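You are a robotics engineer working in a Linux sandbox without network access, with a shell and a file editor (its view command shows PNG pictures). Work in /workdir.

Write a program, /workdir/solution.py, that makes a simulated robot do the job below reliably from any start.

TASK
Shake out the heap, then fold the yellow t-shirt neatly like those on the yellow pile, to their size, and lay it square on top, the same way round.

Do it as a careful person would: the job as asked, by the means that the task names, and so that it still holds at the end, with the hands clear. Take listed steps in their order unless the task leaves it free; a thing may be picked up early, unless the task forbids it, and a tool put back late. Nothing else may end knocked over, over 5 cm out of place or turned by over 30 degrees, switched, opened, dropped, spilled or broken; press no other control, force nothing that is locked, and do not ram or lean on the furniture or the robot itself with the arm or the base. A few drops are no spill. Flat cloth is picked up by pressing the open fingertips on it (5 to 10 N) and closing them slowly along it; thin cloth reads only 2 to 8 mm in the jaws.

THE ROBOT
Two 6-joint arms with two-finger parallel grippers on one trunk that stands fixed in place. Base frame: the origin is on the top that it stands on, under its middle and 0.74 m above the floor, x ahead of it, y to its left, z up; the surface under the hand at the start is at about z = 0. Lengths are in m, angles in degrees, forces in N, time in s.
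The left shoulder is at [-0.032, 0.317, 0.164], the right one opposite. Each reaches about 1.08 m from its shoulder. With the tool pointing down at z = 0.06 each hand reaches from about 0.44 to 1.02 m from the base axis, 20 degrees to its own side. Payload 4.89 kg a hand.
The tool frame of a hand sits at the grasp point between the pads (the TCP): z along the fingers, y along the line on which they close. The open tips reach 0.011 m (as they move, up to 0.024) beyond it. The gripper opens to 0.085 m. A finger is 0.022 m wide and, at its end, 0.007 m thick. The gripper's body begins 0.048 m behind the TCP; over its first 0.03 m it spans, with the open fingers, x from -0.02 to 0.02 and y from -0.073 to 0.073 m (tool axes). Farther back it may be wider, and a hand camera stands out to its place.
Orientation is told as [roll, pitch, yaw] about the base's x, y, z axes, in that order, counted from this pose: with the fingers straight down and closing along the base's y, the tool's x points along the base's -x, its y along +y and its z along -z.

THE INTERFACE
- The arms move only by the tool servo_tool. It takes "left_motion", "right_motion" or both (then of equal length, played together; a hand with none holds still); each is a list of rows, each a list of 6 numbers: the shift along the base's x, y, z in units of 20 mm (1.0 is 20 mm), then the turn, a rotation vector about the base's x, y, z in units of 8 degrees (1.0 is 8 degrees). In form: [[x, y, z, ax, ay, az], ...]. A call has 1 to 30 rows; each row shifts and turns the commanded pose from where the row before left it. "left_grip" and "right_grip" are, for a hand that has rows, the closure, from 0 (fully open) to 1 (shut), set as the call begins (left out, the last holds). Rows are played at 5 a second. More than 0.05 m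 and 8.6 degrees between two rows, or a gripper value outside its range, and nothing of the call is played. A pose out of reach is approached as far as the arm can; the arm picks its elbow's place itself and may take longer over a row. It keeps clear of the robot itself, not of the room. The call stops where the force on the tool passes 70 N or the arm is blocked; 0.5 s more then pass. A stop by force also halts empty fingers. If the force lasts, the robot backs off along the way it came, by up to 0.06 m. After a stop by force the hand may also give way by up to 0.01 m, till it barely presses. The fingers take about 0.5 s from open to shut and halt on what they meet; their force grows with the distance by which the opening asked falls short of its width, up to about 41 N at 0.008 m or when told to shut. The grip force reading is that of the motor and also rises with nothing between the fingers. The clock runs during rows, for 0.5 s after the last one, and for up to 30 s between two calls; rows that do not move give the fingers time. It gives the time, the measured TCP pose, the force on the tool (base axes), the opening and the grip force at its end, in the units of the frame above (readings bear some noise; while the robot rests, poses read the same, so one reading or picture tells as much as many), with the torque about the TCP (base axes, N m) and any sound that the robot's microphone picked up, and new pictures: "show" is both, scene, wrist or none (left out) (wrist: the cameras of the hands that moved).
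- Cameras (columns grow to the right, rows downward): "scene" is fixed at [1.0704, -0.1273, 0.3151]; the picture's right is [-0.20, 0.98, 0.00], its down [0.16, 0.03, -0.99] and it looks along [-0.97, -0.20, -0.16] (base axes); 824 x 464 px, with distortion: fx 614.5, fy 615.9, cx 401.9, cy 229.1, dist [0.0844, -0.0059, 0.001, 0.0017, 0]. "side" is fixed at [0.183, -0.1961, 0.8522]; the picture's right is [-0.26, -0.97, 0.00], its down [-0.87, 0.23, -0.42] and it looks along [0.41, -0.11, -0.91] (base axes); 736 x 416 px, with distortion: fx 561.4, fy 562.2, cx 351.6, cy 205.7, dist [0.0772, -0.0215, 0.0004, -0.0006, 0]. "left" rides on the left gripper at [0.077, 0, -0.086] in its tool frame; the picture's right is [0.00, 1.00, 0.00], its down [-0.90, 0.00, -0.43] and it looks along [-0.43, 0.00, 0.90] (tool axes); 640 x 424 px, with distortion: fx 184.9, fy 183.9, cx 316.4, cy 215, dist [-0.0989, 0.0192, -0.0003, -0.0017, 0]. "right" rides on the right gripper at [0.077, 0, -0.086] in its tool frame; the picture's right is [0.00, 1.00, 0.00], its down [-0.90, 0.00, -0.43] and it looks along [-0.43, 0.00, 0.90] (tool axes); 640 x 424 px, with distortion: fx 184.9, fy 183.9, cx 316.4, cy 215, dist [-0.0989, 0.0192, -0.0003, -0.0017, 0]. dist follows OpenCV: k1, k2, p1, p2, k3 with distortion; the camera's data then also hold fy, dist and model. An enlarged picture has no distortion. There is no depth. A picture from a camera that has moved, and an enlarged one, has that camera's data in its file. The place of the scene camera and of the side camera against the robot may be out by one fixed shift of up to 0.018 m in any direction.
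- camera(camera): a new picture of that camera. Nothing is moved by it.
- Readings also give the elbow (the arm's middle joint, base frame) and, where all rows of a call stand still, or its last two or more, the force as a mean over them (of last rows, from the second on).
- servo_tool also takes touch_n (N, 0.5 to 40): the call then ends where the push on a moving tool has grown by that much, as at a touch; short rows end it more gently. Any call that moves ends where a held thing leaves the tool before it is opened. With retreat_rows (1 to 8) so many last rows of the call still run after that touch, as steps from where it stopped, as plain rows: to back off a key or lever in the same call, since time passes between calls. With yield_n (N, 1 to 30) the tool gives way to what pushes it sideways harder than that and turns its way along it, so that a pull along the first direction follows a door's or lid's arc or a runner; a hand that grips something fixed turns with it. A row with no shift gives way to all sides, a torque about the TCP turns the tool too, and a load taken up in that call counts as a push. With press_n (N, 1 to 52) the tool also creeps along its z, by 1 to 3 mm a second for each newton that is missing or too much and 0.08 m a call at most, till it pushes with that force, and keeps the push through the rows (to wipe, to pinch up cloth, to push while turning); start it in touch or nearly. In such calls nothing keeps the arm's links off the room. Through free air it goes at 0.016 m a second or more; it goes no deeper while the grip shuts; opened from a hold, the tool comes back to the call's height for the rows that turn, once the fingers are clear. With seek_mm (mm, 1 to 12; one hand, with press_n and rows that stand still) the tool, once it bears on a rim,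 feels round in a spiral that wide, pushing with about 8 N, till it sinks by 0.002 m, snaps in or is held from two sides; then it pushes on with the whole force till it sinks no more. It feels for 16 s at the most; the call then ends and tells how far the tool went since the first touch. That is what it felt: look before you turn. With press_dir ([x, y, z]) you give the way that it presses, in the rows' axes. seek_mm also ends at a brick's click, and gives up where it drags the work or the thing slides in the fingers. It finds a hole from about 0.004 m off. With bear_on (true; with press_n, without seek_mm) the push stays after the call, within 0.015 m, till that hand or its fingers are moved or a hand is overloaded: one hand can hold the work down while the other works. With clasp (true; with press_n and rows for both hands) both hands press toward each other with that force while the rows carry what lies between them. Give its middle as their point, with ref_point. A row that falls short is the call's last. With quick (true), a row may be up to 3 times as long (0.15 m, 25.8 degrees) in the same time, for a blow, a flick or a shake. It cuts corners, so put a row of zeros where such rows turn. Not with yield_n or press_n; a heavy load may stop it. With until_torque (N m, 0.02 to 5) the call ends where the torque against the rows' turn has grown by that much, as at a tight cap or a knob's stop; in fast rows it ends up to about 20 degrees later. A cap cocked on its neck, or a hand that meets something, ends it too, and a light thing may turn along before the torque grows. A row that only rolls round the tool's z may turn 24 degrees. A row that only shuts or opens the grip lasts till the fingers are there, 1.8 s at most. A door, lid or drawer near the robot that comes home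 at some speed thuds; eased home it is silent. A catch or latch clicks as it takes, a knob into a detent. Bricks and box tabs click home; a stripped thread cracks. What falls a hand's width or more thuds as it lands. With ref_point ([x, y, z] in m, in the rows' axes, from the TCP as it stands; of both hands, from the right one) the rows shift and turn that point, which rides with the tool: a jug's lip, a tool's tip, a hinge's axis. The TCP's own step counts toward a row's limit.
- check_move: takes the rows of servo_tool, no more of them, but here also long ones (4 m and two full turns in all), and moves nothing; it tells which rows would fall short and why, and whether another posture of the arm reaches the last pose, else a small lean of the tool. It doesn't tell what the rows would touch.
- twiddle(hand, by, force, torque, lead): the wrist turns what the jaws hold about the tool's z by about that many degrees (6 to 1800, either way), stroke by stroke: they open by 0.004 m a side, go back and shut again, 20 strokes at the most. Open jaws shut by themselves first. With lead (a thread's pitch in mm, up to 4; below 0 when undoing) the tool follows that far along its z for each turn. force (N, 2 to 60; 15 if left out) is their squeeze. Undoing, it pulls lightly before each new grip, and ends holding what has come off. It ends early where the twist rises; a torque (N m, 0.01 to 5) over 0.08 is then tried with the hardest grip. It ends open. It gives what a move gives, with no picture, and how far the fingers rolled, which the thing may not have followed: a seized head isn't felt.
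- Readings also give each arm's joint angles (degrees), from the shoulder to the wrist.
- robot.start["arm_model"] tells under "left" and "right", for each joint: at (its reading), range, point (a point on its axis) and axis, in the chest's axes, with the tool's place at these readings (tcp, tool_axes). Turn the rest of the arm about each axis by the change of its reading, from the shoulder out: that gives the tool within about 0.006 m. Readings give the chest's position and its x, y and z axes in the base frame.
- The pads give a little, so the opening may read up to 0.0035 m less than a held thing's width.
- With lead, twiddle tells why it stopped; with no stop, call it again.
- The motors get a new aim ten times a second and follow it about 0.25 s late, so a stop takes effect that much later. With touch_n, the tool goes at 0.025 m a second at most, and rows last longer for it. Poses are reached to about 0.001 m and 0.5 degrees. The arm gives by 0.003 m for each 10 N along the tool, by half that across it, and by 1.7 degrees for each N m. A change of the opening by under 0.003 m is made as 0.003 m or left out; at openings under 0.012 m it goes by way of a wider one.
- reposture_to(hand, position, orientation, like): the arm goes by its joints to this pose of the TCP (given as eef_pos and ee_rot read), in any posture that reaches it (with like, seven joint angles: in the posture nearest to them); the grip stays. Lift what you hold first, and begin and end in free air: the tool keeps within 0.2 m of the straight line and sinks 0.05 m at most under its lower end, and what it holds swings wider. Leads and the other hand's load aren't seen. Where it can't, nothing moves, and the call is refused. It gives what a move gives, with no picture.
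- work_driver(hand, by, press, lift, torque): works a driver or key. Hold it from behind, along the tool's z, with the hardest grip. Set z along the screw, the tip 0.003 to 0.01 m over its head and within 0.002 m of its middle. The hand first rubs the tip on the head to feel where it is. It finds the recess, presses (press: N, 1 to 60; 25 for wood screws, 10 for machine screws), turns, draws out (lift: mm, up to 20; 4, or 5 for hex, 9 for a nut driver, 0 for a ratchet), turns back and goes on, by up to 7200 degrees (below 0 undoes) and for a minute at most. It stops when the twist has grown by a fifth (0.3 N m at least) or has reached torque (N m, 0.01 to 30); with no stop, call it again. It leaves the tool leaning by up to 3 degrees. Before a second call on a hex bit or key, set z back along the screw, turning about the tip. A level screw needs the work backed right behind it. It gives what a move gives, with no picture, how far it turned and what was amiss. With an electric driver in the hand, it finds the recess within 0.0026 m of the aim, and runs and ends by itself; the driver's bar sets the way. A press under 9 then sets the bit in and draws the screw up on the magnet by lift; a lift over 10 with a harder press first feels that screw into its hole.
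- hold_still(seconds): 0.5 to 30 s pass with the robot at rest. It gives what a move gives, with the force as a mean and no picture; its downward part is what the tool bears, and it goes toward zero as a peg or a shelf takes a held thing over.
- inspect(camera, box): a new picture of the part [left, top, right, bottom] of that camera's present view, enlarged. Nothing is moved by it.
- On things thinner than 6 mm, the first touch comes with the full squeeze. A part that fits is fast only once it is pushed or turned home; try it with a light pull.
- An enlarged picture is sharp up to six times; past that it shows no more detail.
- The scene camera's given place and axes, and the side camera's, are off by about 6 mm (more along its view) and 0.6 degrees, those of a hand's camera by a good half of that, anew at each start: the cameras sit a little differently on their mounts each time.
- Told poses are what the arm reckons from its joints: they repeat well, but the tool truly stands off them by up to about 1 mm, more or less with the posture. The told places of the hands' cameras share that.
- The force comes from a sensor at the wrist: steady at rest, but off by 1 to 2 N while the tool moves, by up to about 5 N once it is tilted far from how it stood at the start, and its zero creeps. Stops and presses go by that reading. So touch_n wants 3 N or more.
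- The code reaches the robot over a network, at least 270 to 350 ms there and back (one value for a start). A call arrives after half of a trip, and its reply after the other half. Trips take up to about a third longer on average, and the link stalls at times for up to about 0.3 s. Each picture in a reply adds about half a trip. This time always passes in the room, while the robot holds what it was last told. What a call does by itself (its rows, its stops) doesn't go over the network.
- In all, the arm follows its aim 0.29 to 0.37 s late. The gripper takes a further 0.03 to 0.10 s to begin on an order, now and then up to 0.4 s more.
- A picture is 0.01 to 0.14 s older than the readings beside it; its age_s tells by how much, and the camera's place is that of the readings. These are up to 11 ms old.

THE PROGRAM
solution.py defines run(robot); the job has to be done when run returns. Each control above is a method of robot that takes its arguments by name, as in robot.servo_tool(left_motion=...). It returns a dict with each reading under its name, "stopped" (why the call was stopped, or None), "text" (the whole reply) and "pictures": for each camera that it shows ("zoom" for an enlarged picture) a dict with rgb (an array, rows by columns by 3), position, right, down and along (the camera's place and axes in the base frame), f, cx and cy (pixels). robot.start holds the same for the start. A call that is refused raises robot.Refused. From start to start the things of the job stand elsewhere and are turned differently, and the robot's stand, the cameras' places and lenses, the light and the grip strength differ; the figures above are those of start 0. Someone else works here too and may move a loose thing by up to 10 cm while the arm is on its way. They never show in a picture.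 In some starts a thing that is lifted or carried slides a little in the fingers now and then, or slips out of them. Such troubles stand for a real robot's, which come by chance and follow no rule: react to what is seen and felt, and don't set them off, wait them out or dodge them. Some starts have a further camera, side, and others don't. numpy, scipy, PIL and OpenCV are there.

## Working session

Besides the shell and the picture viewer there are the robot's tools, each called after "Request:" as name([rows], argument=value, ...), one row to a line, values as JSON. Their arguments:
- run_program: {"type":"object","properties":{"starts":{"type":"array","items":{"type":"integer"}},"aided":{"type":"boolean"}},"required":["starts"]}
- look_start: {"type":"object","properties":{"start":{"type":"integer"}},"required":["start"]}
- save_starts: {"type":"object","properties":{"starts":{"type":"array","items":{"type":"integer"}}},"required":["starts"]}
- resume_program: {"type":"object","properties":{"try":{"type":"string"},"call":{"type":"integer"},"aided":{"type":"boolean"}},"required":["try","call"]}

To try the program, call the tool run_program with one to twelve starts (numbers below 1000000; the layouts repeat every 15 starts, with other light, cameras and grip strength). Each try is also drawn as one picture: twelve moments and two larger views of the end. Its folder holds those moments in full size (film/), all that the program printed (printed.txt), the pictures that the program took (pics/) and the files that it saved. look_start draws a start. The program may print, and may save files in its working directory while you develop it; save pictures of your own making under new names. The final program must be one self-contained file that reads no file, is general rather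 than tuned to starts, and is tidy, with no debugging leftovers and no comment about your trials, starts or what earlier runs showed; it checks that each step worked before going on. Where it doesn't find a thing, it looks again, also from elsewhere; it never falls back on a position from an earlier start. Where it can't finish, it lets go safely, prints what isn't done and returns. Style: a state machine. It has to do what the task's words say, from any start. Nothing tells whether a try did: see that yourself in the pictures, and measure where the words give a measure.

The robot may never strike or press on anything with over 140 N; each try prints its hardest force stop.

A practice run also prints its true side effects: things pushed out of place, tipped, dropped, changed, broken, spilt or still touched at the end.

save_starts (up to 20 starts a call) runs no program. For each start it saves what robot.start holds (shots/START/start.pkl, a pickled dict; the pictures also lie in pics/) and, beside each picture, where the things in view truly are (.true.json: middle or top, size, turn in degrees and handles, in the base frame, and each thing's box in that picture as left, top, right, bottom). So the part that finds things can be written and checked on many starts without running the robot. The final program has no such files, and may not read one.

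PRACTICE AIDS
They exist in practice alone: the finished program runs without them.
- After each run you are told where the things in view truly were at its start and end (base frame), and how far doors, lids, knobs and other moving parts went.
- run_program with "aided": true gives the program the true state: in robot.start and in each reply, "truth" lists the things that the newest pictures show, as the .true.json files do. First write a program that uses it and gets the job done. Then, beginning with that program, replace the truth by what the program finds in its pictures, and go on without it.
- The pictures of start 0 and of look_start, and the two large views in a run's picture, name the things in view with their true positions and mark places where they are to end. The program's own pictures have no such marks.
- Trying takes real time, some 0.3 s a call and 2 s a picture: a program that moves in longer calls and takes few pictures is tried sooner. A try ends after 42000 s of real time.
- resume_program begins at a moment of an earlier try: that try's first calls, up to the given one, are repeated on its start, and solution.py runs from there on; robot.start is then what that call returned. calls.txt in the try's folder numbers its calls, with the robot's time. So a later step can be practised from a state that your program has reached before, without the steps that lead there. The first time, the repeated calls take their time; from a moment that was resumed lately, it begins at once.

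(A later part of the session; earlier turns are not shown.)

```bash
cd /workdir; cat prog/d_see.py
```

```text
# ---------------------------------------------------------------- seeing

FLOOR = -0.74


def project(picture, points):
    """Pixels of points in a picture; far outside for what lies behind the camera."""
    d = points - np.asarray(picture['position'])
    z = d @ np.asarray(picture['along'])
    seen = z > 1e-3
    x, y = (d @ np.asarray(picture[axis]) / np.maximum(z, 1e-3) for axis in ('right', 'down'))
    if picture.get('dist') is not None:
        k1, k2, p1, p2, k3 = picture['dist']
        r = x * x + y * y
        seen &= r < 9
        s = 1 + k1 * r + k2 * r ** 2 + k3 * r ** 3
        x, y = (x * s + 2 * p1 * x * y + p2 * (r + 2 * x * x),
                y * s + p1 * (r + 2 * y * y) + 2 * p2 * x * y)
    pixels = np.stack([picture['f'] * x + picture['cx'],
                       picture.get('fy', picture['f']) * y + picture['cy']], -1)
    return np.where(seen[..., None], pixels, -1e4).astype(np.float32)


class View:
    """A hand camera's picture, redrawn as a map of the level plane at height z."""

    def __init__(self, picture, middle, z, half=0.42, cell=0.002):
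        self.picture, self.z, self.cell = picture, z, cell
        self.corner = np.asarray(middle, float) + half
        n = int(2 * half / cell)
        self.xy = self.place(np.stack(np.meshgrid(np.arange(n), np.arange(n)), -1))
        pixels = project(picture, np.dstack([self.xy, np.full((n, n), z)]))
        rows, columns = picture['rgb'].shape[:2]
        rows = min(rows, picture['cy'] + 0.2 * picture['f'])  # the fingers begin there
        self.seen = ((pixels > 1) & (pixels < [columns - 2, rows - 2])).all(-1)
        rgb = cv2.remap(picture['rgb'], pixels, None, cv2.INTER_LINEAR)
        self.rgb = cv2.GaussianBlur(rgb, (0, 0), 0.6).astype(np.float32)
        bright = self.rgb[..., :2].max(-1)
        self.cloth = (bright - self.rgb[..., 2] > 0.48 * bright) & (bright > 30) & self.seen

    def place(self, pixel):
        return self.corner - np.asarray(pixel, float)[..., ::-1] * self.cell

    def pixel(self, xy):
        return ((self.corner - np.asarray(xy, float)) / self.cell)[..., ::-1]

    def read(self, layer, xy):
        column, row = np.moveaxis(self.pixel(xy), -1, 0)
        return ndimage.map_coordinates(layer, [row, column], order=1, mode='nearest')

    def hidden_by(self, pile):
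        """The part of the map that the pile covers."""
        eye, foot = np.asarray(self.picture['position']), pile.corners(0.008)
        top = eye[:2] + (foot - eye[:2]) * (eye[2] - self.z) / (eye[2] - pile.height)
        hull = cv2.convexHull(np.int32(self.pixel(np.r_[foot, top])))
        return cv2.fillPoly(np.zeros(self.seen.shape, np.uint8), [hull], 1) > 0

    def pieces(self, mask):
        mask = cv2.morphologyEx(mask.astype(np.uint8), cv2.MORPH_OPEN, np.ones((3, 3)))
        contours = cv2.findContours(mask, cv2.RETR_EXTERNAL, cv2.CHAIN_APPROX_NONE)[0]
        return [c for c in contours if cv2.contourArea(c) * self.cell ** 2 > 0.006]

    def cloth_near(self, xy, without=None):
        """The piece of cloth nearest to a point, leaving out a pile; None if there is none."""
        pieces = self.pieces(self.cloth & ~self.hidden_by(without) if without else self.cloth)
        point = tuple(self.pixel(xy).tolist())
        if not pieces:
            return None
        return Cloth(self, max(pieces, key=lambda c: cv2.pointPolygonTest(c, point, True)))


class Part:
    """A stretch of the shirt's outline, given by its right half, and the seam that runs along it."""

    def __init__(self, half, inward, seam=None):
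        corners = np.array([(-u, v) for u, v in half[::-1]] + half)
        points, normals = [], []
        for a, b in zip(corners, corners[1:]):
            count = round(norm(b - a) / 0.008)
            points += [a + (b - a) * (i + 0.5) / count for i in range(count)]
            normals += [perp(unit(b - a)) * inward] * count
        self.points, self.normals, self.seam = np.array(points), np.array(normals), seam


def arc(half_width, v, bow):
    u = np.linspace(-half_width, half_width, 30)
    return np.c_[u, v - bow * u * u]


LENGTH = 0.43       # of the flat shirt, from the collar's tips to the hem
PRINT_AREA = 0.0024  # of the green picture on its chest
COLLAR_LINE = [(0.025, 0.011), (0.053, 0), (0.06, 0.013)]
COLLAR = Part(COLLAR_LINE + [(0.08, 0.021)], 1, arc(0.05, 0.031, 4.2))
NECK = Part(COLLAR_LINE + [(0.138, 0.044)], 1, COLLAR.seam)
HEM = Part([(0.154, 0), (0.155, -0.06)], -1, arc(0.13, -0.018, 0))

Fit = namedtuple('Fit', 'misfit frame')


class Cloth:
    """One piece of cloth in a view."""

    def __init__(self, view, contour):
        self.view = view
        self.mask = cv2.drawContours(np.zeros(view.seen.shape, np.uint8), [contour], 0, 1, -1) > 0
        self.points = view.xy[self.mask]
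        self.outline = view.place(contour[:, 0])
        self.middle = self.points.mean(0)
        self.whole = bool(ndimage.binary_erosion(view.seen, iterations=2)[self.mask].all())
        inside, outside = (ndimage.distance_transform_edt(m) for m in (self.mask, ~self.mask))
        depth = np.where(self.mask, inside - 0.5, 0.5 - outside)
        self.depth = cv2.GaussianBlur(depth, (0, 0), 1) * view.cell
        hue = view.rgb[..., 1] / (view.rgb[..., 0] + 1)
        self.print = view.xy[(hue > 1.35 * np.median(hue[self.mask])) & (self.depth > 0.003)]
        self.print_shown = len(self.print) * view.cell ** 2 / PRINT_AREA
        shade = np.log(view.rgb[..., :2].sum(-1) + 10)
        self.seams = cv2.GaussianBlur(shade, (0, 0), 3) - cv2.GaussianBlur(shade, (0, 0), 0.7)

    def within(self, xy):
        """How far points lie within the outline."""
        return self.view.read(self.depth, xy)

    def inward(self, xy, reach=0.004):
        slope = np.stack([self.within(xy + d) - self.within(xy - d) for d in np.eye(2) * reach], -1)
        return slope / np.maximum(norm(slope, axis=-1, keepdims=True), 1e-9)

    def rim(self, start, d):
        """How far the cloth reaches from a point along d."""
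        t = np.arange(0, 0.5, 0.001)
        return t[self.within(start + t[:, None] * d) > 0].max(initial=0)

    def sides(self, frame, v):
        """How far the cloth reaches to either side of the frame's axis, by the sign of u."""
        return {s: self.rim(frame(0, v), s * frame.u) for s in (1, -1)}

    def reach(self, frame, side, first, last):
        """Where the outline reaches farthest to one side between two values of v: its v and u."""
        u, v = frame.of(self.outline).T
        k = np.argmax(np.where((first < v) & (v < last), side * u - 0.3 * abs(v - first - 0.05), -1))
        return v[k], side * u[k]

    def length(self, frame):
        """How far the cloth reaches along the frame's axis."""
        return np.mean([self.rim(frame(u, 0), frame.v) for u in (-0.04, 0, 0.04)])

    def midline(self, frame, first, last):
        """The frame, moved and turned to lie midway between the sides from one v to another."""
        v = np.linspace(first, last, 8)
        sides = [self.sides(frame, x) for x in v]
        slope, u = np.polyfit(v, [(s[1] - s[-1]) / 2 for s in sides], 1)
        return Frame(frame(u, 0), frame.v + slope * frame.u)

    def ends(self, bias):
        """Points of the outline that stick out most, one for each direction; bias favours one."""
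        spokes = self.outline - self.middle
        worth = norm(spokes, axis=1) + spokes @ bias
        while worth.max() > 0:
            point = self.outline[worth.argmax()]
            yield point
            worth[norm(self.outline - point, axis=1) < 0.08] = 0

    def tip(self, point):
        """Where to pinch a corner of the outline, and the way into the cloth from there."""
        d = unit(self.points[norm(self.points - point, axis=1) < 0.035].mean(0) - point)
        return point + 0.016 * d, d

    def seam(self, frame, line):
        """How clearly a seam shows along a line."""
        return max(self.view.read(self.seams, frame(line[:, 0], line[:, 1] + shift)).mean()
                   for shift in np.linspace(-0.008, 0.008, 9))

    def settle(self, part, frame):
        """Slides a part of the outline from a frame onto the cloth's rim."""
        origin, axes = frame.o, np.array([frame.u, frame.v])
        for _ in range(12):
            xy = part.points @ axes + origin
            middle, error, slope = xy.mean(0), self.within(xy), self.inward(xy)
            weight = 1 / np.sqrt(1 + (error / 0.005) ** 2)
            rates = np.c_[slope, (perp((xy - middle).T).T * slope).sum(1)] * weight[:, None]
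            move = np.linalg.solve(rates.T @ rates + np.diag([1e-2, 1e-2, 1e-4]),
                                   -rates.T @ (error * weight))
            turn = spin(math.degrees(move[2]))[:2, :2].T
            origin, axes = (origin - middle) @ turn + middle + move[:2], axes @ turn
        xy = part.points @ axes + origin
        askew = 1 - (self.inward(xy) * (part.normals @ axes)).sum(1)
        misfit = np.minimum(abs(self.within(xy)), 0.02).mean() + 0.01 * askew.mean()
        return Fit(misfit, Frame(origin, axes[1]))

    def find(self, part):
        """The place along the whole rim where a part of the outline and its seam fit best."""
        rim = self.outline[::3]
        normal = self.inward(rim, 0.012)
        fits = []
        for k in np.array([1, 3, 5]) * len(part.points) // 6:
            angle = np.arctan2(normal[:, 1], normal[:, 0]) - math.radians(heading(part.normals[k]))
            axes = Rotation.from_rotvec(np.outer(-angle, UP)).as_matrix()[:, :2, :2]
            origin = rim - part.points[k] @ axes
            xy, inward = part.points @ axes + origin[:, None], part.normals @ axes
            error = sum(np.minimum(abs(self.within(xy + d * inward) - d), 0.02).mean(1)
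                        for d in (0.008, -0.008))
            fits += [self.settle(part, Frame(origin[i], axes[i, 1])) for i in np.argsort(error)[:3]]
        fits = [Fit(misfit + 0.004 * np.clip(1 - self.seam(frame, part.seam) / 0.025, 0, 1), frame)
                for misfit, frame in fits]
        return min(fits, key=lambda fit: fit.misfit)

    def collar_near(self, frame):
        """The frame, moved to where the collar has got to; None if it doesn't show there."""
        fit = min((self.settle(COLLAR, Frame(frame(u, v), frame.v))
                   for u in (-0.03, -0.015, 0, 0.015, 0.03) for v in (0, 0.02)),
                  key=lambda fit: fit.misfit)
        log('   collar', fit.misfit, frame.of(fit.frame.o), swing(frame.v, fit.frame.v))
        if fit.misfit < 0.004 and abs(swing(frame.v, fit.frame.v)) < 20:
            return Frame(fit.frame.o, frame.v)
        return None

    def box(self):
        """The smallest rectangle round the cloth: its middle, long direction, length and width."""
        middle, size, angle = cv2.minAreaRect(self.outline.astype(np.float32))
        return np.array(middle), way(angle + 90 * (size[1] > size[0])), max(size), min(size)

    def squareness(self):
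        _, _, length, width = self.box()
        return len(self.points) * self.view.cell ** 2 / (length * width)


def overview(pictures, z):
    return [View(picture, (0.2, 0), z, 1.2, 0.008) for picture in pictures]


def table_outline(pictures):
    """The table's four edges, all taken for walls; the table is told by its tint."""
    tints = []
    for view in overview(pictures, 0):
        red, green, blue = np.moveaxis(view.rgb, -1, 0)
        total = red + green + blue + 1
        plain = view.seen & (total > 120) & (blue > 0.7 * np.maximum(red, green))
        tint = np.where(plain, (2 * green - red - blue) / total, np.nan)
        tints.append(tint - np.nanmedian(tint[norm(view.xy - (0.3, 0), axis=-1) < 0.22]))
    known = np.isfinite(tints).any(0)
    xy = view.xy[known]
    vote = np.clip(np.nanmedian(np.array(tints)[:, known], 0) / 0.02 + 1, -1, 1)
    marks = np.arange(-1.6, 1.6, 0.004)

    def rectangle(angle):
        normals = np.array([way(angle + 90 * k) for k in range(4)])
        far, limits = xy @ normals.T, normals @ (0.3, 0) + 0.15
        for k in list(range(4)) * 3:
            band = np.delete(far < limits, k, 1).all(1)
            sums = np.histogram(far[band, k], marks, weights=vote[band])[0].cumsum()
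            limits[k] = marks[1 + sums.argmax()]
        return sums.max(), angle, normals, limits

    best = max(map(rectangle, range(0, 90, 3)), key=lambda found: found[0])
    best = max(map(rectangle, best[1] + np.linspace(-2, 2, 9)), key=lambda found: found[0])
    return [Edge(normal, limit, True) for normal, limit in zip(*best[2:])]


def floor_behind(pictures, edge, edges):
    """Whether two pictures show the same pattern on the floor, running along behind an edge."""
    patterns, bands = [], []
    for picture in pictures:
        view, eye = View(picture, (0.3, 0), FLOOR, 2.4, 0.015), np.asarray(picture['position'])
        slopes = np.gradient(cv2.GaussianBlur(np.log(view.rgb.sum(-1) + 30), (0, 0), 1.5))
        patterns.append(np.clip(np.dstack(slopes) @ perp(edge.normal), -0.01, 0.01))
        xy = eye[:2] + (view.xy - eye[:2]) * eye[2] / (eye[2] - FLOOR)
        bands.append(ndimage.binary_erosion(view.seen, iterations=5)
                     & (sum(edge.beyond(xy) > 0 for edge in edges) == 1)
                     & (0.04 < edge.beyond(xy)) & (edge.beyond(xy) < 0.45))
    for i, j in itertools.combinations(range(len(pictures)), 2):
        both = bands[i] & bands[j]
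        log('   floor', heading(edge.normal), i, j, both.sum() > 300 and np.corrcoef(patterns[i][both], patterns[j][both])[0, 1])
        if both.sum() > 300 and np.corrcoef(patterns[i][both], patterns[j][both])[0, 1] > 0.22:
            return True
    return False


def open_edges(pictures, edges, poses, cloths):
    """The edges; one is no wall if the robot is over it, or cloth is near and the floor shows."""
    robot = np.concatenate([MAST[0]] + [posture(hand, p[None], axes[None])[1][0]
                                        for hand, (p, axes) in poses.items()])

    def free(edge):
        return edge.beyond(robot[:, :2]).max() > 0 or (
            any(edge.beyond(cloth.middle) > -0.25 for cloth in cloths)
            and floor_behind(pictures, edge, edges))

    return [edge._replace(wall=not free(edge)) for edge in edges]


def find_cloths(pictures, edges):
    """The pieces of cloth on the table, the squarest first."""
    views = overview(pictures, 0.03)
    votes = sum(view.cloth * 1.0 - 0.4 * view.seen for view in views)
    mask = (votes > 0) & np.all([edge.beyond(views[0].xy) < 0.05 for edge in edges], 0)
    return sorted((Cloth(views[0], piece) for piece in views[0].pieces(mask)),
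                  key=lambda cloth: -cloth.squareness())


def print_height(pictures, near):
    """The height of the chest print near a point, from where the rays to it meet, or None."""
    cloths = [View(picture, near, 0.04, 0.2).cloth_near(near) for picture in pictures]
    across, eyes = [], []
    for cloth in cloths:
        if cloth and 0.7 < cloth.print_shown < 1.4:
            eyes.append(np.asarray(cloth.view.picture['position']))
            ray = unit(at(cloth.print.mean(0), cloth.view.z) - eyes[-1])
            across.append(np.eye(3) - np.outer(ray, ray))
    if not across or np.linalg.eigvalsh(sum(across))[0] < 0.02:
        return None
    return np.linalg.solve(sum(across), sum(a @ eye for a, eye in zip(across, eyes)))[2]


def read_pile(cloth):
    """The top shirt of a pile, or None if the cloth is not a folded shirt with its print up."""
    if not cloth or not cloth.whole or cloth.squareness() < 0.85 or cloth.print_shown < 0.6:
        return None
    middle, down, length, width = cloth.box()
    down = down * np.sign((cloth.print.mean(0) - middle) @ down)
    frame = Frame(middle - down * length / 2, down)
    return Pile(frame, width, length, cloth.view.z, frame.of(cloth.print.mean(0))[1])


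def is_bare(cloth, pile):
    """Whether the pile looks as it did before the shirt was laid on it."""
    now = read_pile(cloth)
    return bool(now) and max(abs(now.width - pile.width), abs(now.length - pile.length),
                             abs(now.print_at - pile.print_at)) < 0.005


def lies_flat(cloth, frame, hem, neck):
    """Whether hem and shoulders both show, squarely and at the shirt's full length."""
    u, v = neck.frame.of(hem.frame.o)
    width = min(sum(cloth.sides(frame, x).values()) for x in (0.25, 0.32, 0.39))
    log('see', hem.misfit, neck.misfit, u, v, width, cloth.print_shown, heading(hem.frame.v), heading(neck.frame.v))
    return (hem.misfit < 0.0045 and neck.misfit < 0.005 and abs(u) < 0.03
            and v > LENGTH - 0.02 and width > 0.275)


def side_marks(cloth, frame, side, width):
    """Where sleeve and hem of one side still have to be folded in: v, u and the u of the fold."""
    sleeve, out = cloth.reach(frame, side, 0.06, 0.2)
    sleeve += 0.012 * (out > 0.21)
    marks = []
    for v, inset, loss in ((sleeve, 0.014, 0.011 if out > 0.2 else 0.005),
                           (cloth.length(frame) - 0.02, 0.012, 0.008)):
        sides = cloth.sides(frame, v)
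        if sides[side] > width / 2 + 0.03:
            if sides[-side] < width / 2 + 0.03:
                crease = np.clip(width - sides[-side], width / 2 - 0.012, width / 2 + 0.012)
            else:
                crease = width / 2 + 0.01 * (v > 0.3)  # the first fold draws the hem along
            marks.append((v, sides[side] - inset, crease + loss))
    return marks


def is_packet(cloth, frame, pile):
    """Whether the shirt is folded square, to the size of those on the pile."""
    length = cloth.length(frame)
    widths = [sum(cloth.sides(frame, v).values()) for v in np.linspace(0.05, length - 0.03, 5)]
    log('   packet', length, np.array(widths), cloth.squareness())
    return (0 < length - pile.length < 0.048 and cloth.squareness() > 0.8
            and max(abs(width - pile.width) for width in widths) < 0.03)


def left_behind(pictures, frame):
    """Whether cloth still lies where the shoulders were lifted from."""
    v = np.linspace(0.03, 0.055, 5)
    for side, picture in itertools.product((1, -1), pictures):
        view = View(picture, frame.o, 0.004, 0.15)
        patch = np.concatenate([frame(side * u, v) for u in (0.045, 0.06, 0.075)])
        log('   left behind', side, view.read(view.cloth * 1.0, patch).mean(), view.read(view.seen * 1.0, patch).mean())
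        if view.read(view.cloth * 1.0, patch).mean() > 0.6:
            return True
    return False


def tops_pile(cloth, pile):
    """Whether a shirt lies square on the pile, print up and collar the same way."""
    if not cloth or cloth.print_shown < 0.6:
        return False
    uv = pile.frame.of(cloth.outline)
    edges = np.r_[uv.min(0), uv.max(0)] - [-pile.width / 2, 0, pile.width / 2, pile.length]
    u, v = pile.frame.of(cloth.print.mean(0))
    log('   check', edges, u, v, pile.print_at, cloth.squareness(), cloth.print_shown)
    return (abs(edges).max() < 0.024 and abs(u) < 0.02 and abs(v - pile.print_at) < 0.03
            and cloth.squareness() > 0.82)
```

```bash
cd /workdir; cat prog/e_plans.py
```

```text
# ---------------------------------------------------------------- plans
# A plan is made from stops: where the fingertips are to be, and how the tools are turned there.

Stop = namedtuple('Stop', 'leg points z turn step care', defaults=(np.eye(3), 0.049, 0))
# Where to pinch a part of the shirt, how much then hangs, and how well the part has to show.
Hold = namedtuple('Hold', 'u v drop misfit')

BY_HEM = Hold(0.141, -0.016, 0.41, 0.007)
BY_SHOULDERS = Hold(0.127, 0.054, 0.375, 0.0055)
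SILHOUETTE = np.array([(side * u, v) for side in (1, -1) for u, v in [
    (0.053, 0), (0.095, 0.025), (0.138, 0.045), (0.2, 0.08), (0.25, 0.115), (0.2, 0.2), (0.16, 0.32),
    (0.16, LENGTH)]])


def cheapest(plans, enough):
    """The first plan that is cheap enough, else the cheapest, else None."""
    found = []
    for plan in filter(None, plans):
        found.append(plan)
        if plan.cost < enough:
            break
    return min(found, key=lambda plan: plan.cost, default=None)


def plans_for(room, closing, stops, cost=0.0):
    """Every way for the hands to pinch the first stop's points and take them along the others."""
    for hands in itertools.permutations(HANDS, len(closing)):
        if any(unit(stop.points[0] - stop.points[-1])[1] * SIDE[hands[0]] < -0.6 for stop in stops):
            continue
        for signs in itertools.product((1, -1), repeat=len(hands)):
            grips = [jaws(sign * d) for sign, d in zip(signs, closing)]
            path = [{'leg': stop.leg, 'step': stop.step, 'care': stop.care,
                     **{hand: pose(xy, z, stop.turn @ axes) for hand, xy, z, axes
                        in zip(hands, stop.points, np.broadcast_to(stop.z, 2), grips)}}
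                    for stop in stops]
            yield Plan(cost + 0.001 * sum(norm(axes - DOWN) for axes in grips), room.parked(path), hands)


def plan_shake(room, point, closing, z, site):
    """One hand lifts the cloth by a point, and lays it down as a line across the site."""
    turn = spin((swing(closing, site.u) + 90) % 180 - 90)
    high = max(0.2, 0.53 - room.pile.beside(point))

    def plan(side):
        start, end = site(-0.26 * side, 0.22), site(0.2 * side, 0.22)
        return room.choose(plans_for(room, [closing], [
            Stop('pinch', [point], z), Stop('lift', [point], high), Stop('lift', [start], 0.53, turn),
            Stop('shake', [site(-0.32 * side, 0.22)], 0.53, turn),
            Stop('lay', [start], 0.45, turn), Stop('lay', [end], 0.01, turn)], 0.01 * (side < 0)))

    return cheapest(map(plan, (1, -1)), 0.015)


def plan_hang(room, points, closing, drop, end, d, across, slack=0.02):
    """Both hands lift the cloth, turn it until the first point lies towards across, and draw it
    along d onto the table."""
    span, middle = points[0] - points[1], np.mean(points, 0)
    angle = swing(span, across)

    def stop(name, xy, z, part=1.0):
        turn = spin(angle * part)
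        half = turn[:2, :2] @ unit(span) * (norm(span) - slack) / 2
        return Stop(name, [xy + half, xy - half], z, turn)

    top, start = end - d * drop / 2, end - d * (drop + 0.03)
    return room.choose(plans_for(room, closing, [
        Stop('pinch', points, 0.003), stop('lift', middle, 0.1, 0),
        stop('lift', (middle + top) / 2, drop * 0.7, 0.5), stop('lift', top, drop + 0.04),
        stop('lay', start, drop + 0.03)._replace(step=0.03), stop('lay', start, drop),
        stop('lay', end - 0.03 * d, 0.025), stop('lay', end, 0.008)]))


def plan_spread(room, points, closing, site):
    """Hangs the cloth from two points, and lays it open towards the site's collar."""
    return plan_hang(room, points, closing, 0.32, site(0, 0.11), -site.v, site.u, 0.01)


def plan_flatten(room, hold, frame, face_up, site):
    """Hangs the shirt from its hem or its shoulders, and lays it face down on the site."""
    side = -1 if face_up else 1
    points = [frame(side * hold.u, hold.v), frame(-side * hold.u, hold.v)]
    end, d = (site(0, LENGTH - 0.022), site.v) if hold is BY_HEM else (site(0, hold.v), -site.v)
    return plan_hang(room, points, [frame.u] * 2, hold.drop, end, d, site.u)


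def folds_for(room, points, goals, z, tilt, land, cost=0.0):
    """Plans that take points over to their goals in an arc, the tools leaning into it."""
    points, goals = np.array(points), np.array(goals)
    d, radius = unit(goals[0] - points[0]), norm(goals - points, axis=1) / 2
    arc = [(0, z, 0), (0.1, z + 0.012 + 0.35 * radius, 0), (0.5, land + 0.008 + 0.8 * radius, 0.3),
           (0.875, land + 0.01 + 0.3 * radius, 0.8), (1, land, 1)]
    return plans_for(room, [d] * len(points), [
        Stop('fold' if t else 'pinch', points + t * (goals - points), height, lean(d, tilt * part), 0.03)
        for t, height, part in arc], cost)


def plan_side(room, frame, side, marks):
    """Folds one side in; a mark gives v, the u that is pinched and the u that the fold passes.

    Where both hands have no room, one hand takes the first mark alone.
    """
    def plan(marks, cost):
        return room.choose(folds_for(
            room, [frame(side * u, v) for v, u, _ in marks],
            [frame(side * (2 * crease - u), v) for v, u, crease in marks], 0.003, 35, 0.012, cost))

    return plan(marks, 0) or plan(marks[:1], 0.03)


def plan_half(room, frame, length, sides):
    """Lays the hem of the folded strip over its shoulders, pinching as near the hem as there is room."""
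    u, plans = np.array([sides[1] - 0.022, 0.022 - sides[-1]]), []
    for inset in (0, 0.008, 0.016, 0.024, 0.032):
        v = length - 0.013 - inset
        plans += folds_for(room, frame(u, v), frame(u - u.mean(), 2 * room.pile.length + 0.085 - v),
                           0.006, 25, 0.02, inset / 2)
    return room.choose(plans)


def plan_stack(room, frame, length, sides, scoop):
    """Lifts the folded shirt by its shoulders, draws it, turned over, onto the pile and smooths it.

    The tools lean outwards by scoop for the pinch, so that one finger gets under all the layers.
    Where an arm's base is close to the pile, that side is pinched farther in and the hands swerve.
    """
    pile, v = room.pile, 0.05
    d, angle = -pile.frame.v, swing(frame.v, -pile.frame.v)
    drop, top = length - v - 0.035, pile.height + 0.008
    shoulders = (pile.length - length) / 2 + v + 0.006
    away = -np.sign(pile.frame.of(min(BASES.values(), key=pile.beside))[0])

    def plan(inset, swerve, sweep):
        u = np.array([side * (sides[side] - 0.02 - inset * (side == away)) for side in (1, -1)])

        def taken(name, ahead, z, tilt=0.0, step=0.03):
            return Stop(name, frame(u, v + ahead), z, lean(frame.v, tilt), step)

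        def laid(name, back, z, tilt, step=0.03, care=0, aside=0.0):
            return Stop(name, pile.frame(away * aside - u, shoulders + back), top + z,
                        lean(d, tilt) @ spin(angle), step, care)

        first = max(swerve - 0.02, 0) / 2
        return room.choose(plans_for(room, [frame.v] * 2, [
            taken('pinch', 0, 0.002, -scoop), taken('raise', 0.01, 0.045, step=0.02),
            taken('raise', 0.11, 0.09), taken('carry', drop, drop + 0.055),
            taken('carry', drop, top + drop + 0.08, step=0.049),
            laid('carry', drop + 0.035, drop + 0.06, 15, 0.03, 0, first),
            laid('lay', drop + 0.035, drop, 15, 0.015, 2, first),
            laid('lay', drop - 0.02, drop - 0.045, 15, 0.025, 1, swerve),
            laid('lay', 0.05, 0.05, 30, 0.025, 1, swerve / 2),
            laid('lay', 0, 0.025, 45, 0.012, 3),
            laid('leave', -sweep, 0.022, 45, 0.015), laid('leave', -sweep, 0.07, 45),
            laid('smooth', 0.015, 0.07, 30), laid('smooth', 0.015, 0.016, 30, 0.015),
            laid('smooth', -0.012, 0.016, 30, 0.006), laid('smooth', -0.012, 0.07, 30)],
            inset / 2 + swerve / 4 + 0.06 - sweep), 1)

    return cheapest(itertools.starmap(plan, ((0, 0, 0.06), (0, 0.015, 0.06), (0.02, 0.02, 0.06),
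                                             (0.022, 0.04, 0.06), (0, 0, 0.04))), 0.015)


def sites_at(room, angle):
    """Places where the flat shirt, hem towards an angle, lies clear of all else, with their cost."""
    middles = np.mgrid[0.1:0.8:0.01, -0.6:0.6:0.01].reshape(2, -1).T
    origins = middles - way(angle) * LENGTH / 2
    xy = origins[:, None] + Frame((0, 0), way(angle))(*SILHOUETTE.T)
    posts = np.min([norm(xy - post, axis=-1) for post in [(0, 0), *BASES.values()]], 0)
    spare = np.min([3 * (room.on_table(xy) - np.where(SILHOUETTE[:, 1] < LENGTH, 0.025, 0.065)),
                    (room.pile.beside(xy) - 0.025) / 2, posts - 0.1], (0, 2))
    costs = 0.1 * norm(middles - (0.5, 0), axis=1) + 0.3 * np.maximum(0.03 - spare, 0)
    costs[spare < 0] = np.inf
    for _ in range(3):
        best = costs.argmin()
        if np.isfinite(costs[best]):
            yield costs[best], Frame(origins[best], way(angle))
        costs[norm(middles - middles[best], axis=1) < 0.07] = np.inf


def rehearse_folds(room, frame):
    """Plans for folding a shirt that lies flat in a frame, one after the other."""
    half = room.pile.width / 2
    yield plan_half(room, frame, LENGTH, {1: half, -1: half})
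    for side in (1, -1):
        yield plan_side(room, frame, side, [(0.125, 0.22, half), (LENGTH - 0.02, 0.14, half)])


def rehearse(room, site):
    """Plans for each step of the job on a site, one after the other."""
    half = room.pile.width / 2
    yield from rehearse_folds(room, site)
    yield plan_spread(room, site(np.array([0.23, -0.23]), 0.22), [-site.u, site.u], site)
    yield plan_flatten(room, BY_HEM, Frame(site(0, LENGTH - 0.05), site.v), False, site)
    yield plan_stack(room, site, room.pile.length + 0.025, {1: half, -1: half}, 10)


def choose_site(room):
    """Where to fold: the collar is to point the other way from the pile's, as stacking flips it."""
    wanted = heading(-room.pile.frame.v)
    sites = sorted(((cost + 0.0002 * abs(turn), site) for turn in range(-90, 91, 10)
                    for cost, site in sites_at(room, wanted + turn)), key=lambda found: found[0])
    least, best = math.inf, None
    for n, (cost, site) in enumerate(sites[:24]):
        if least < 0.04 + 0.02 * n:
            break
        log('site', round(cost, 4), site.o.round(3), round(heading(site.v)))
        for plan in rehearse(room, site):
            log('  rehearse', plan and round(plan.cost, 4))
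            cost += plan.cost if plan else math.inf
            if cost >= least:
                break
        else:
            least, best = cost, site
    if not best:
        raise Trouble('no room to fold the shirt')
    return best
```

```bash
cd /workdir; cat prog/f_job.py prog/z_dev.py tools/build.py
```

```text
# ---------------------------------------------------------------- the job

class State(Enum):
    SURVEY = auto()      # find the table, the pile, the shirt and a site to fold on
    SHAKE = auto()       # shake the shirt out by one end and lay it down as a line
    SPREAD = auto()      # hold it up by both ends of that line and lay it open
    FLATTEN = auto()     # hold it up by hem or shoulders until it lies flat and face down
    FOLD_SIDES = auto()
    FOLD_HALF = auto()
    STACK = auto()
    CHECK = auto()
    DONE = auto()


VISITS = {State.SURVEY: 5, State.SHAKE: 8, State.SPREAD: 9, State.FLATTEN: 22, State.FOLD_SIDES: 20,
          State.FOLD_HALF: 6, State.STACK: 8, State.CHECK: 5}  # the most to each state


class Lost(Trouble):
    """A thing is not where it was last seen."""


class Job:
    """Each step looks first, acts only on what it finds, and gives the next state."""

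    def __init__(self, robot):
        self.robot = robot
        self.room = Room()
        self.arms = Arms(robot, self.room)
        self.visits = Counter()
        self.site = None     # the frame in which the shirt is to lie flat
        self.spot = None     # where the shirt should be
        self.frame = None    # its own frame, while it is being folded
        self.cloth = None    # the newest sight of it
        self.holds = []      # how it has been hung since it was shaken out
        self.folds = 0       # folds begun since it lay flat
        self.missed = 0      # lifts of the folded shirt that left layers behind

    def run(self, state=State.SURVEY):
        steps = {State.SURVEY: self.survey, State.SHAKE: self.shake, State.SPREAD: self.spread,
                 State.FLATTEN: self.flatten, State.FOLD_SIDES: self.fold_sides,
                 State.FOLD_HALF: self.fold_half, State.STACK: self.stack, State.CHECK: self.check}
        while state is not State.DONE:
            self.visits[state] += 1
            if self.visits[state] > VISITS[state]:
                print(f'Not done: the shirt is not folded neatly on the pile (stuck at {state.name}).')
                return self.stand_clear()
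            log('==', state.name, self.arms.last['clock'])
            try:
                state = steps[state]()
            except (Trouble, self.robot.Refused) as trouble:
                print(f'{state.name}: {trouble}')
                log('!! TROUBLE', repr(trouble))
                self.let_go()
                if isinstance(trouble, Lost):
                    state = State.SURVEY
                elif state is State.FOLD_HALF:
                    state = State.FOLD_SIDES
        print('The shirt is folded and lies on the pile.')

    def let_go(self):
        with suppress(Trouble, self.robot.Refused):
            self.arms.put_back()

    def stand_clear(self):
        with suppress(Trouble, self.robot.Refused):
            self.arms.travel({hand: self.room.parks(hand)[0][0] for hand in HANDS})

    # ------------------------------------------------------------ looking

    def see_shirt(self, z=0.004, size=0.27):
        """Looks down on the shirt, a second time if part of it was out of sight."""
        for _ in range(2):
            targets = [at(self.spot + size * way(angle), z) for angle in range(0, 360, 45)]
            picture = self.arms.look(self.spot, 0.54, np.array(targets))
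            self.cloth = View(picture, self.spot, z).cloth_near(self.spot, without=self.room.pile)
            if not self.cloth:
                raise Lost('the shirt is not in sight')
            self.spot = self.cloth.middle
            if self.cloth.whole:
                break
        return self.cloth

    def look_at_pile(self, xy):
        targets = [at(xy + 0.13 * way(angle), 0.04) for angle in range(0, 360, 45)]
        return self.arms.look(xy, 0.45, np.array(targets))

    def find_pile_again(self):
        pile = self.room.pile
        view = View(self.look_at_pile(pile.middle), pile.middle, pile.height, 0.3)
        found = read_pile(view.cloth_near(pile.middle))
        log('pile again', found and (found.middle.round(4), round(heading(found.frame.v), 1), round(found.width, 3), round(found.length, 3)))
        if found:
            self.room.pile = found

    # ------------------------------------------------------------ steps

    def survey(self):
        pictures, apart = [], 0.26 + 0.07 * (0, 1, -1)[(self.visits[State.SURVEY] - 1) % 3]
        if not self.room.edges:  # the elbows come forwards, out of the way of walls yet unknown
            self.arms.travel({hand: (np.array([0.48, *p[1:]]), axes)
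                              for hand, (p, axes) in self.arms.aim.items()})
        for x, tilt in ((0.48, 0), (0.34, 32)):
            self.arms.travel({hand: (np.array([x, apart * SIDE[hand], 0.42]), lean(AHEAD, tilt) @ DOWN)
                              for hand in HANDS}, dict.fromkeys(HANDS, OPEN), show='wrist')
            pictures += [self.arms.last['pictures'][hand] for hand in HANDS]
        known = self.room.pile
        edges = self.room.edges if known else table_outline(pictures)
        cloths = find_cloths(pictures, edges)
        if known:
            cloths.sort(key=lambda cloth: norm(cloth.middle - known.middle))
        else:
            self.room.edges = open_edges(pictures, edges, self.arms.aim, cloths)
        log('edges', [(round(heading(e.normal)), round(float(e.distance), 3), bool(e.wall)) for e in self.room.edges])
        if len(cloths) < 2:
            if not known:
                raise Lost('the pile and the heap are not both in sight')
            self.spot = known.middle
            return State.SHAKE
        near = cloths[0].middle
        pictures.append(self.look_at_pile(near))
        height = print_height(pictures, near)
        pile = height and read_pile(View(pictures[-1], near, height, 0.3).cloth_near(near))
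        if not pile:
            raise Lost('the pile is not in sight')
        log('pile', pile.middle, heading(pile.frame.v), pile.width, pile.length, pile.height)
        self.room.pile = pile
        self.site = choose_site(self.room)
        log('chosen', self.site.o, heading(self.site.v))
        self.spot = max(cloths[1:], key=lambda cloth: len(cloth.points)).middle
        return State.SHAKE

    def places_to_pick(self):
        """Pinches that would lift the shirt, the best first: point, line of closing and height."""
        pile = self.room.pile
        if pile.beside(self.spot) == 0:
            picture = self.look_at_pile(pile.middle)
            cloth = View(picture, pile.middle, 0.004).cloth_near(pile.middle, without=pile)
            if not cloth or pile.beside(cloth.middle) > 0.25:
                if is_bare(View(picture, pile.middle, pile.height, 0.3).cloth_near(pile.middle), pile):
                    raise Lost('the shirt is not on the pile')
                v = pile.length * (0.25, 0.5, 0.75)[self.visits[State.SHAKE] % 3]
                return [(pile.frame(0, v), d, pile.height + 0.02) for d in (pile.frame.v, pile.frame.u)]
        else:
            cloth = self.see_shirt(size=0.1)
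        base = min(BASES.values(), key=lambda base: norm(base - cloth.middle))
        return [(*cloth.tip(end), 0.003) for end in cloth.ends(0.3 * unit(cloth.middle - base))
                if pile.beside(end) > 0.04 and self.room.on_table(end) > 0.01]

    def shake(self):
        plans = (plan_shake(self.room, *place, self.site) for place in self.places_to_pick())
        self.arms.pinch(cheapest(plans, math.inf), 0.047)
        self.arms.follow('lift')
        self.arms.shake(0.12 * self.site.u, 3)
        self.arms.follow('lay')
        self.arms.release()
        self.spot, self.holds = self.site(0, 0.22), []
        return State.SPREAD

    def hang(self, plan, width, give, site):
        """Holds the cloth taut between both hands, shakes it and lays it out on a site."""
        self.arms.pinch(plan, width)
        self.arms.follow('lift')
        self.arms.stretch(give)
        self.arms.shake(0.1 * site.v, 2)
        self.arms.follow('lay')
        self.arms.release()
        self.spot = site(0, LENGTH / 2)

    def spread(self):
        cloth, site = self.see_shirt(), self.site
        first = max(cloth.outline, key=lambda point: point @ site.u)
        second = max(cloth.outline, key=lambda point: norm(point - first))
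        points, closing = zip(cloth.tip(first), cloth.tip(second))
        log('line', first, second, norm(first - second))
        plan = norm(first - second) > 0.3 and plan_spread(self.room, np.array(points), closing, site)
        if not plan:
            return State.SHAKE
        self.hang(plan, 0.047, 0.12, site)
        return State.FLATTEN

    def flatten(self):
        cloth = self.see_shirt()
        hem, neck = cloth.find(HEM), cloth.find(NECK)
        frame = Frame(neck.frame.o, hem.frame.o - neck.frame.o)
        face_up = cloth.print_shown > 0.7
        flat = lies_flat(cloth, frame, hem, neck)
        if (flat and cloth.print_shown < 0.1 and norm(frame.o - self.site.o) < 0.06
                and abs(swing(frame.v, self.site.v)) < 12 and all(rehearse_folds(self.room, frame))):
            self.frame, self.folds = frame, 0
            return State.FOLD_SIDES
        ends = [(BY_HEM, hem), (BY_SHOULDERS, neck)]
        if face_up or (not flat and self.holds[-1:] == [BY_HEM]):
            ends.reverse()
        ends = [(hold, fit.frame) for hold, fit in ends if fit.misfit < hold.misfit]
        if ends and len(self.holds) < 5:
            for site in self.sites_towards(ends[0][1], face_up):
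                for hold, frame in ends:
                    plan = plan_flatten(self.room, hold, frame, face_up, site)
                    if plan:
                        log('hold', 'hem' if hold is BY_HEM else 'shoulders', face_up, site.o, heading(site.v), plan.cost)
                        self.holds.append(hold)
                        self.hang(plan, 0.04, 0.06, site)
                        return State.FLATTEN
        return State.SHAKE

    def sites_towards(self, frame, face_up):
        """The site, then places on the way to it, for when the hands can't turn the shirt at once."""
        yield self.site
        turn = swing(self.site.v, -frame.v if face_up else frame.v)
        for angle in (turn / 2, turn / 2 - math.copysign(180, turn)):
            for _, site in sites_at(self.room, heading(self.site.v) + angle):
                yield site

    def fold_sides(self):
        cloth = self.see_shirt() if self.folds else self.cloth
        frame = cloth.collar_near(self.frame)
        if self.folds > 5:
            return State.SHAKE
        if not frame or cloth.length(frame) < LENGTH - 0.035:
            return State.FLATTEN
        self.frame = frame
        log('   sides', cloth.length(frame), [tuple(np.round(list(cloth.sides(frame, v).values()), 3).tolist()) for v in (0.05, 0.1, 0.15, 0.22, 0.3, 0.39)])
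        for side in (1, -1):
            marks = side_marks(cloth, frame, side, self.room.pile.width)
            if marks:
                log('   marks', side, np.array(marks))
                self.folds += 1
                self.arms.pinch(plan_side(self.room, frame, side, marks), 0.035)
                self.arms.follow('fold')
                self.arms.release()
                return State.FOLD_SIDES
        return State.FOLD_HALF

    def fold_half(self):
        self.folds += 1
        length = self.cloth.length(self.frame)
        self.frame = self.cloth.midline(self.frame, 0.06, length - 0.03)
        sides = self.cloth.sides(self.frame, length - 0.03)
        self.arms.pinch(plan_half(self.room, self.frame, length, sides), 0.04, 8)
        self.arms.follow('fold')
        self.arms.release()
        self.spot = self.frame(0, self.room.pile.length / 2)
        return State.STACK

    def stack(self):
        cloth = self.see_shirt(0.012, 0.13)
        frame = cloth.collar_near(self.frame)
        if not frame or not is_packet(cloth, frame, self.room.pile):
            return State.SHAKE
        length = cloth.length(frame)
        self.frame = frame = cloth.midline(frame, 0.05, length - 0.03)
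        sides = cloth.sides(frame, 0.07)
        self.find_pile_again()
        scoop = 10 + 5 * self.missed
        plan = plan_stack(self.room, frame, length, sides, scoop)
        self.arms.pinch(plan, 0.048, 9)
        self.arms.follow('raise', show='wrist')
        if left_behind(self.arms.last['pictures'].values(), frame):
            self.missed += 1
            raise Trouble('not all layers came up')
        self.arms.follow('carry')
        self.spot = self.room.pile.middle
        self.arms.follow('lay')
        self.arms.release(leg(plan, 'leave'))
        self.arms.go(leg(plan, 'smooth'), dict.fromkeys(HANDS, 0))
        return State.CHECK

    def check(self):
        pile = self.room.pile
        view = View(self.look_at_pile(pile.middle), pile.middle, pile.height + 0.02, 0.3)
        return State.DONE if tops_pile(view.cloth_near(pile.middle), pile) else State.SHAKE


def run(robot):
    Job(robot).run()


LOG = open('log.txt', 'w')
CALLS = [0]


def log(*a):
    print(*[np.round(x, 4).tolist() if isinstance(x, (np.ndarray, np.floating, float)) else x for x in a], file=LOG, flush=True)


def log_call(L):
    CALLS[0] += 1
    if L is None:
        return log(f'#{CALLS[0]} inspect')
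    f = lambda h: f"{h[0]}={np.round(L[h+'_eef_pos'],3).tolist()} {np.round(L[h+'_ee_rot']).astype(int).tolist()} w={L[h+'_grip_width']} F={np.round(L[h+'_force']).astype(int).tolist()}"
    log(f"#{CALLS[0]} t={L['clock']} {(L.get('stopped') or '')[:90]} {f('left')} {f('right')}".replace(', ', ','))
    if 'reach' in L['text'] or 'short' in L['text']:
        log('   TEXT', [l for l in L['text'].splitlines() if 'reach' in l or 'short' in l])
    if L['clock'] > LIMIT:
        raise TimeUp


class TimeUp(BaseException):
    pass


class Spy:
    def __init__(self, robot):
        self.robot = robot

    def __getattr__(self, name):
        return getattr(self.robot, name)

    def inspect(self, **k):
        return self.told(self.robot.inspect(**k))

    def servo_tool(self, **k):
        return self.told(self.robot.servo_tool(**k))

    def told(self, o):
        for t in o.get('truth') or []:
            if 'shirt' in t['name'] and (t['name'].startswith('yellow') or t['centre'][2] > 0.02):
                log('   TRUTH', str({k: v for k, v in t.items() if k not in ('box', 'boxes')}).replace(', ', ',')[:600])
        return o


def run(robot):
    try:
        Job(Spy(robot)).run()
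    except TimeUp:
        print('time cap')


LIMIT = 260
import sys,re
dev='dev' in sys.argv
parts=[open(f'/workdir/prog/{n}.py').read().rstrip('\n') for n in ('a_geo','b_room','c_arms','d_see','e_plans','f_job') if __import__('os').path.exists(f'/workdir/prog/{n}.py')]
s='\n\n\n'.join(parts)+'\n'
if dev: s+=open('/workdir/prog/z_dev.py').read()+(open('/workdir/prog/z_exp.py').read() if 'exp' in sys.argv else '')
else: s=''.join(l for l in s.splitlines(True) if not re.match(r'\s*log(_call)?\(',l))
open(sys.argv[sys.argv.index('-o')+1] if '-o' in sys.argv else '/workdir/solution.py','w').write(s)
```

```bash
cd /workdir; ls /tmp/*.py /tmp/*.pkl 2>/dev/null; ls tools src; cat /tmp/k1.py /tmp/k3.py /tmp/k8.py; cat src/c1.py
```

```text
/tmp/an.py
/tmp/d.py
/tmp/d2.py
/tmp/d3.py
/tmp/g1.py
/tmp/g2.py
/tmp/h1.py
/tmp/k.py
/tmp/k1.py
/tmp/k2.py
/tmp/k3.py
/tmp/k4.py
/tmp/k5.py
/tmp/k6.py
/tmp/k7.py
/tmp/k8.py
/tmp/p1.py
/tmp/rooms.pkl
/tmp/s1.py
/tmp/s2.py
/tmp/s3.py
/tmp/s4.py
/tmp/s5.py
/tmp/sol.py
src:
arm.py
base0.py
base1.py
base2.py
c1.py
e1.py
e10.py
e11.py
e12.py
e13.py
e2.py
e3.py
e4.py
e5.py
e6.py
e7.py
e8.py
e9.py
lib3.py
prim3.py
prim4.py
see.py

tools:
build.py
d2.py
dry.py
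geo.py
k1.py
m10.py
m2.py
m3.py
m4.py
m5.py
m6.py
m7.py
m8.py
m9.py
mont.py
p1.py
rooms.pkl
s3.py
sv.py
t1.py
import sys,glob,re,time,os,pickle;sys.path.insert(0,'tools')
os.system('python tools/build.py dev -o /tmp/sol.py'); exec(open('/tmp/sol.py').read())
def log(*a): print('  ',*[np.round(x, 4).tolist() if isinstance(x, (np.ndarray, np.floating, float)) else x for x in a],end='' if a[0].strip()=='rehearse' or a[0]=='site' else '\n') if a[0]!='site' else print('\n   site',*a[1:],end='')
rooms=pickle.load(open('/tmp/rooms.pkl','rb'))
PILES={0:(.188,.1,132),1:(.154,-.226,-109),2:(.12,-.236,-96),3:(.135,-.177,-88),4:(.158,-.193,-91),5:(.121,-.191,-97),6:(.145,-.188,-76),7:(.009,-.172,-103),8:(.138,-.187,-87),9:(.131,-.193,-93),10:(.152,-.183,-97),11:(.143,-.185,-84),12:(.125,-.189,-92),13:(.146,-.188,-106),14:(.137,-.176,-91)}
def room_of(n):
    r=Room(); r.edges=[Edge(*e) for e in rooms[n+15][0]]
    if n==5: r.edges[1]=r.edges[1]._replace(wall=False)
    x,y,a=PILES[n]; v=-way(a+90); r.pile=Pile(Frame(np.array([x,y])-v*0.11,v),0.182,0.22,0.038,0.145); return r
if __name__=='__main__':
  for n in map(int,sys.argv[1:]):
    t=time.time(); print('\nlayout',n,end='')
    try: s=choose_site(room_of(n)); print('\n  ->',s.o.round(3),round(heading(s.v)),f'{time.time()-t:.1f}s')
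    except Trouble as e: print(e,f'{time.time()-t:.1f}s')
import sys
exec(open('/tmp/k1.py').read().split("if __name__")[0])
for n in map(int,sys.argv[1:]):
    r=room_of(n); pile=r.pile; d=-pile.frame.v; t=time.time()
    site=Frame((0.24,0.03),d) if n not in (0,7) else Frame((0.496,-0.026),way(-108)) if n==0 else Frame((0.19,0.1),way(-20))
    pl=plan_stack(r,site,0.236,{1:0.09,-1:0.09},10)
    print('layout',n,pl and round(pl.cost,4),f'{time.time()-t:.1f}s')
    if pl:
        for w in pl.path:
            if w['leg']=='lay' or w is pl.path[0]:
                o=[]
                for h in HANDS:
                    p,a=w[h]; tip=p+TIP*a[:,2]; z=-a[:,2]
                    o.append(f"{h[0]} uv={np.round(pile.frame.of(tip[:2]),3)} z={tip[2]:.3f} tilt={math.degrees(math.atan2(z[:2]@d,z[2])):.0f} side={math.degrees(math.asin(z[:2]@pile.frame.u)):.0f}")
                print('   ',w['leg'],*o,f'm={r.margin([w]):.3f}')
import sys; args=sys.argv[1:]; sys.argv=['x']
exec(open('/tmp/k4.py').read().split("\nif __name__")[0])
def wall(r,h,p,a):
    b=posture(h,p[None],a[None])[1][0]; g=r.off_walls(b[UPPER_ARM:,:2])-RADII[UPPER_ARM:]-0.022
    return f'wall {g.min():.3f}({g.argmin()+UPPER_ARM})'
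n=int(args[0]); r=room_of(n)
if n==0: r.edges[3]=r.edges[3]._replace(wall=False)
pile=r.pile; d=-pile.frame.v
site=Frame((float(args[1]),float(args[2])),way(float(args[3])))
got=[]; old=Room.ease
def ease(self,path):
    c,p=old(self,path); got.append((c,p)); return c,p
Room.ease=ease
print(plan_stack(r,site,0.236,{1:0.09,-1:0.09},10) is not None,[round(c,3) for c,p in got])
c,path=min(got,key=lambda g:g[0])
for w0,w in zip([path[0]]+path,path):
    o=[]
    for h in HANDS:
        p,a=w[h]; tip=p+TIP*a[:,2]; z=-a[:,2]
        o.append(f"{h[0]} uv={np.round(pile.frame.of(tip[:2]),2)} z={tip[2]:.2f} t={math.degrees(math.atan2(z[:2]@d,z[2])):.0f} s={math.degrees(math.asin(z[:2]@pile.frame.u)):.0f}")
    m=r.margin([w0,w])
    print(w['leg'],*o,f'm={m:.3f}')
    if m<0.004:
        for h in HANDS: print('        ',h,why(r,h,*w[h]),wall(r,h,*w[h]),'reach',posture2(h,w[h][0][None],w[h][1][None])[0][0].round(3))
def run(robot):
    b=Bot(robot); rng=np.random.default_rng(int(abs(b.pos('left')[0])*1e4))
    b.path(left=[([0.4,0.3,0.4],rot())],right=[([0.4,-0.3,0.4],rot())])
    for i in range(150):
        h=HANDS[i%2]; s=SIDE[h]; kind=i//2%3
        if kind==0: a=rng.uniform(-0.3,1.7); r=rng.uniform(0.12,0.3); p=np.array([0.06+r*math.cos(a),s*(0.42-r*math.sin(a)),rng.uniform(0.03,0.3)])
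        elif kind==1: p=np.array([rng.uniform(0,0.15),rng.uniform(-0.15,0.15),rng.uniform(0.05,0.25)])
        else: p=b.pos(HANDS[1-i%2])+[rng.uniform(-0.2,0.2),s*rng.uniform(0.03,0.2),rng.uniform(-0.2,0.1)]
        R=rot(rng.uniform(-25,25),rng.uniform(-25,25),rng.uniform(-100,100))
        p0,R0_=b.cmd[h]; d=np.r_[(p-p0)/0.02,Rot.from_matrix(R@R0_.T).as_rotvec(degrees=True)/8]/30
        o=robot.check_move(**{h+'_motion':[d.tolist()]*30})
        log(h,repr(np.round(p0,4).tolist()),repr(np.round(d,5).tolist()),repr(o['text']))
    log(b.last['text'])
```

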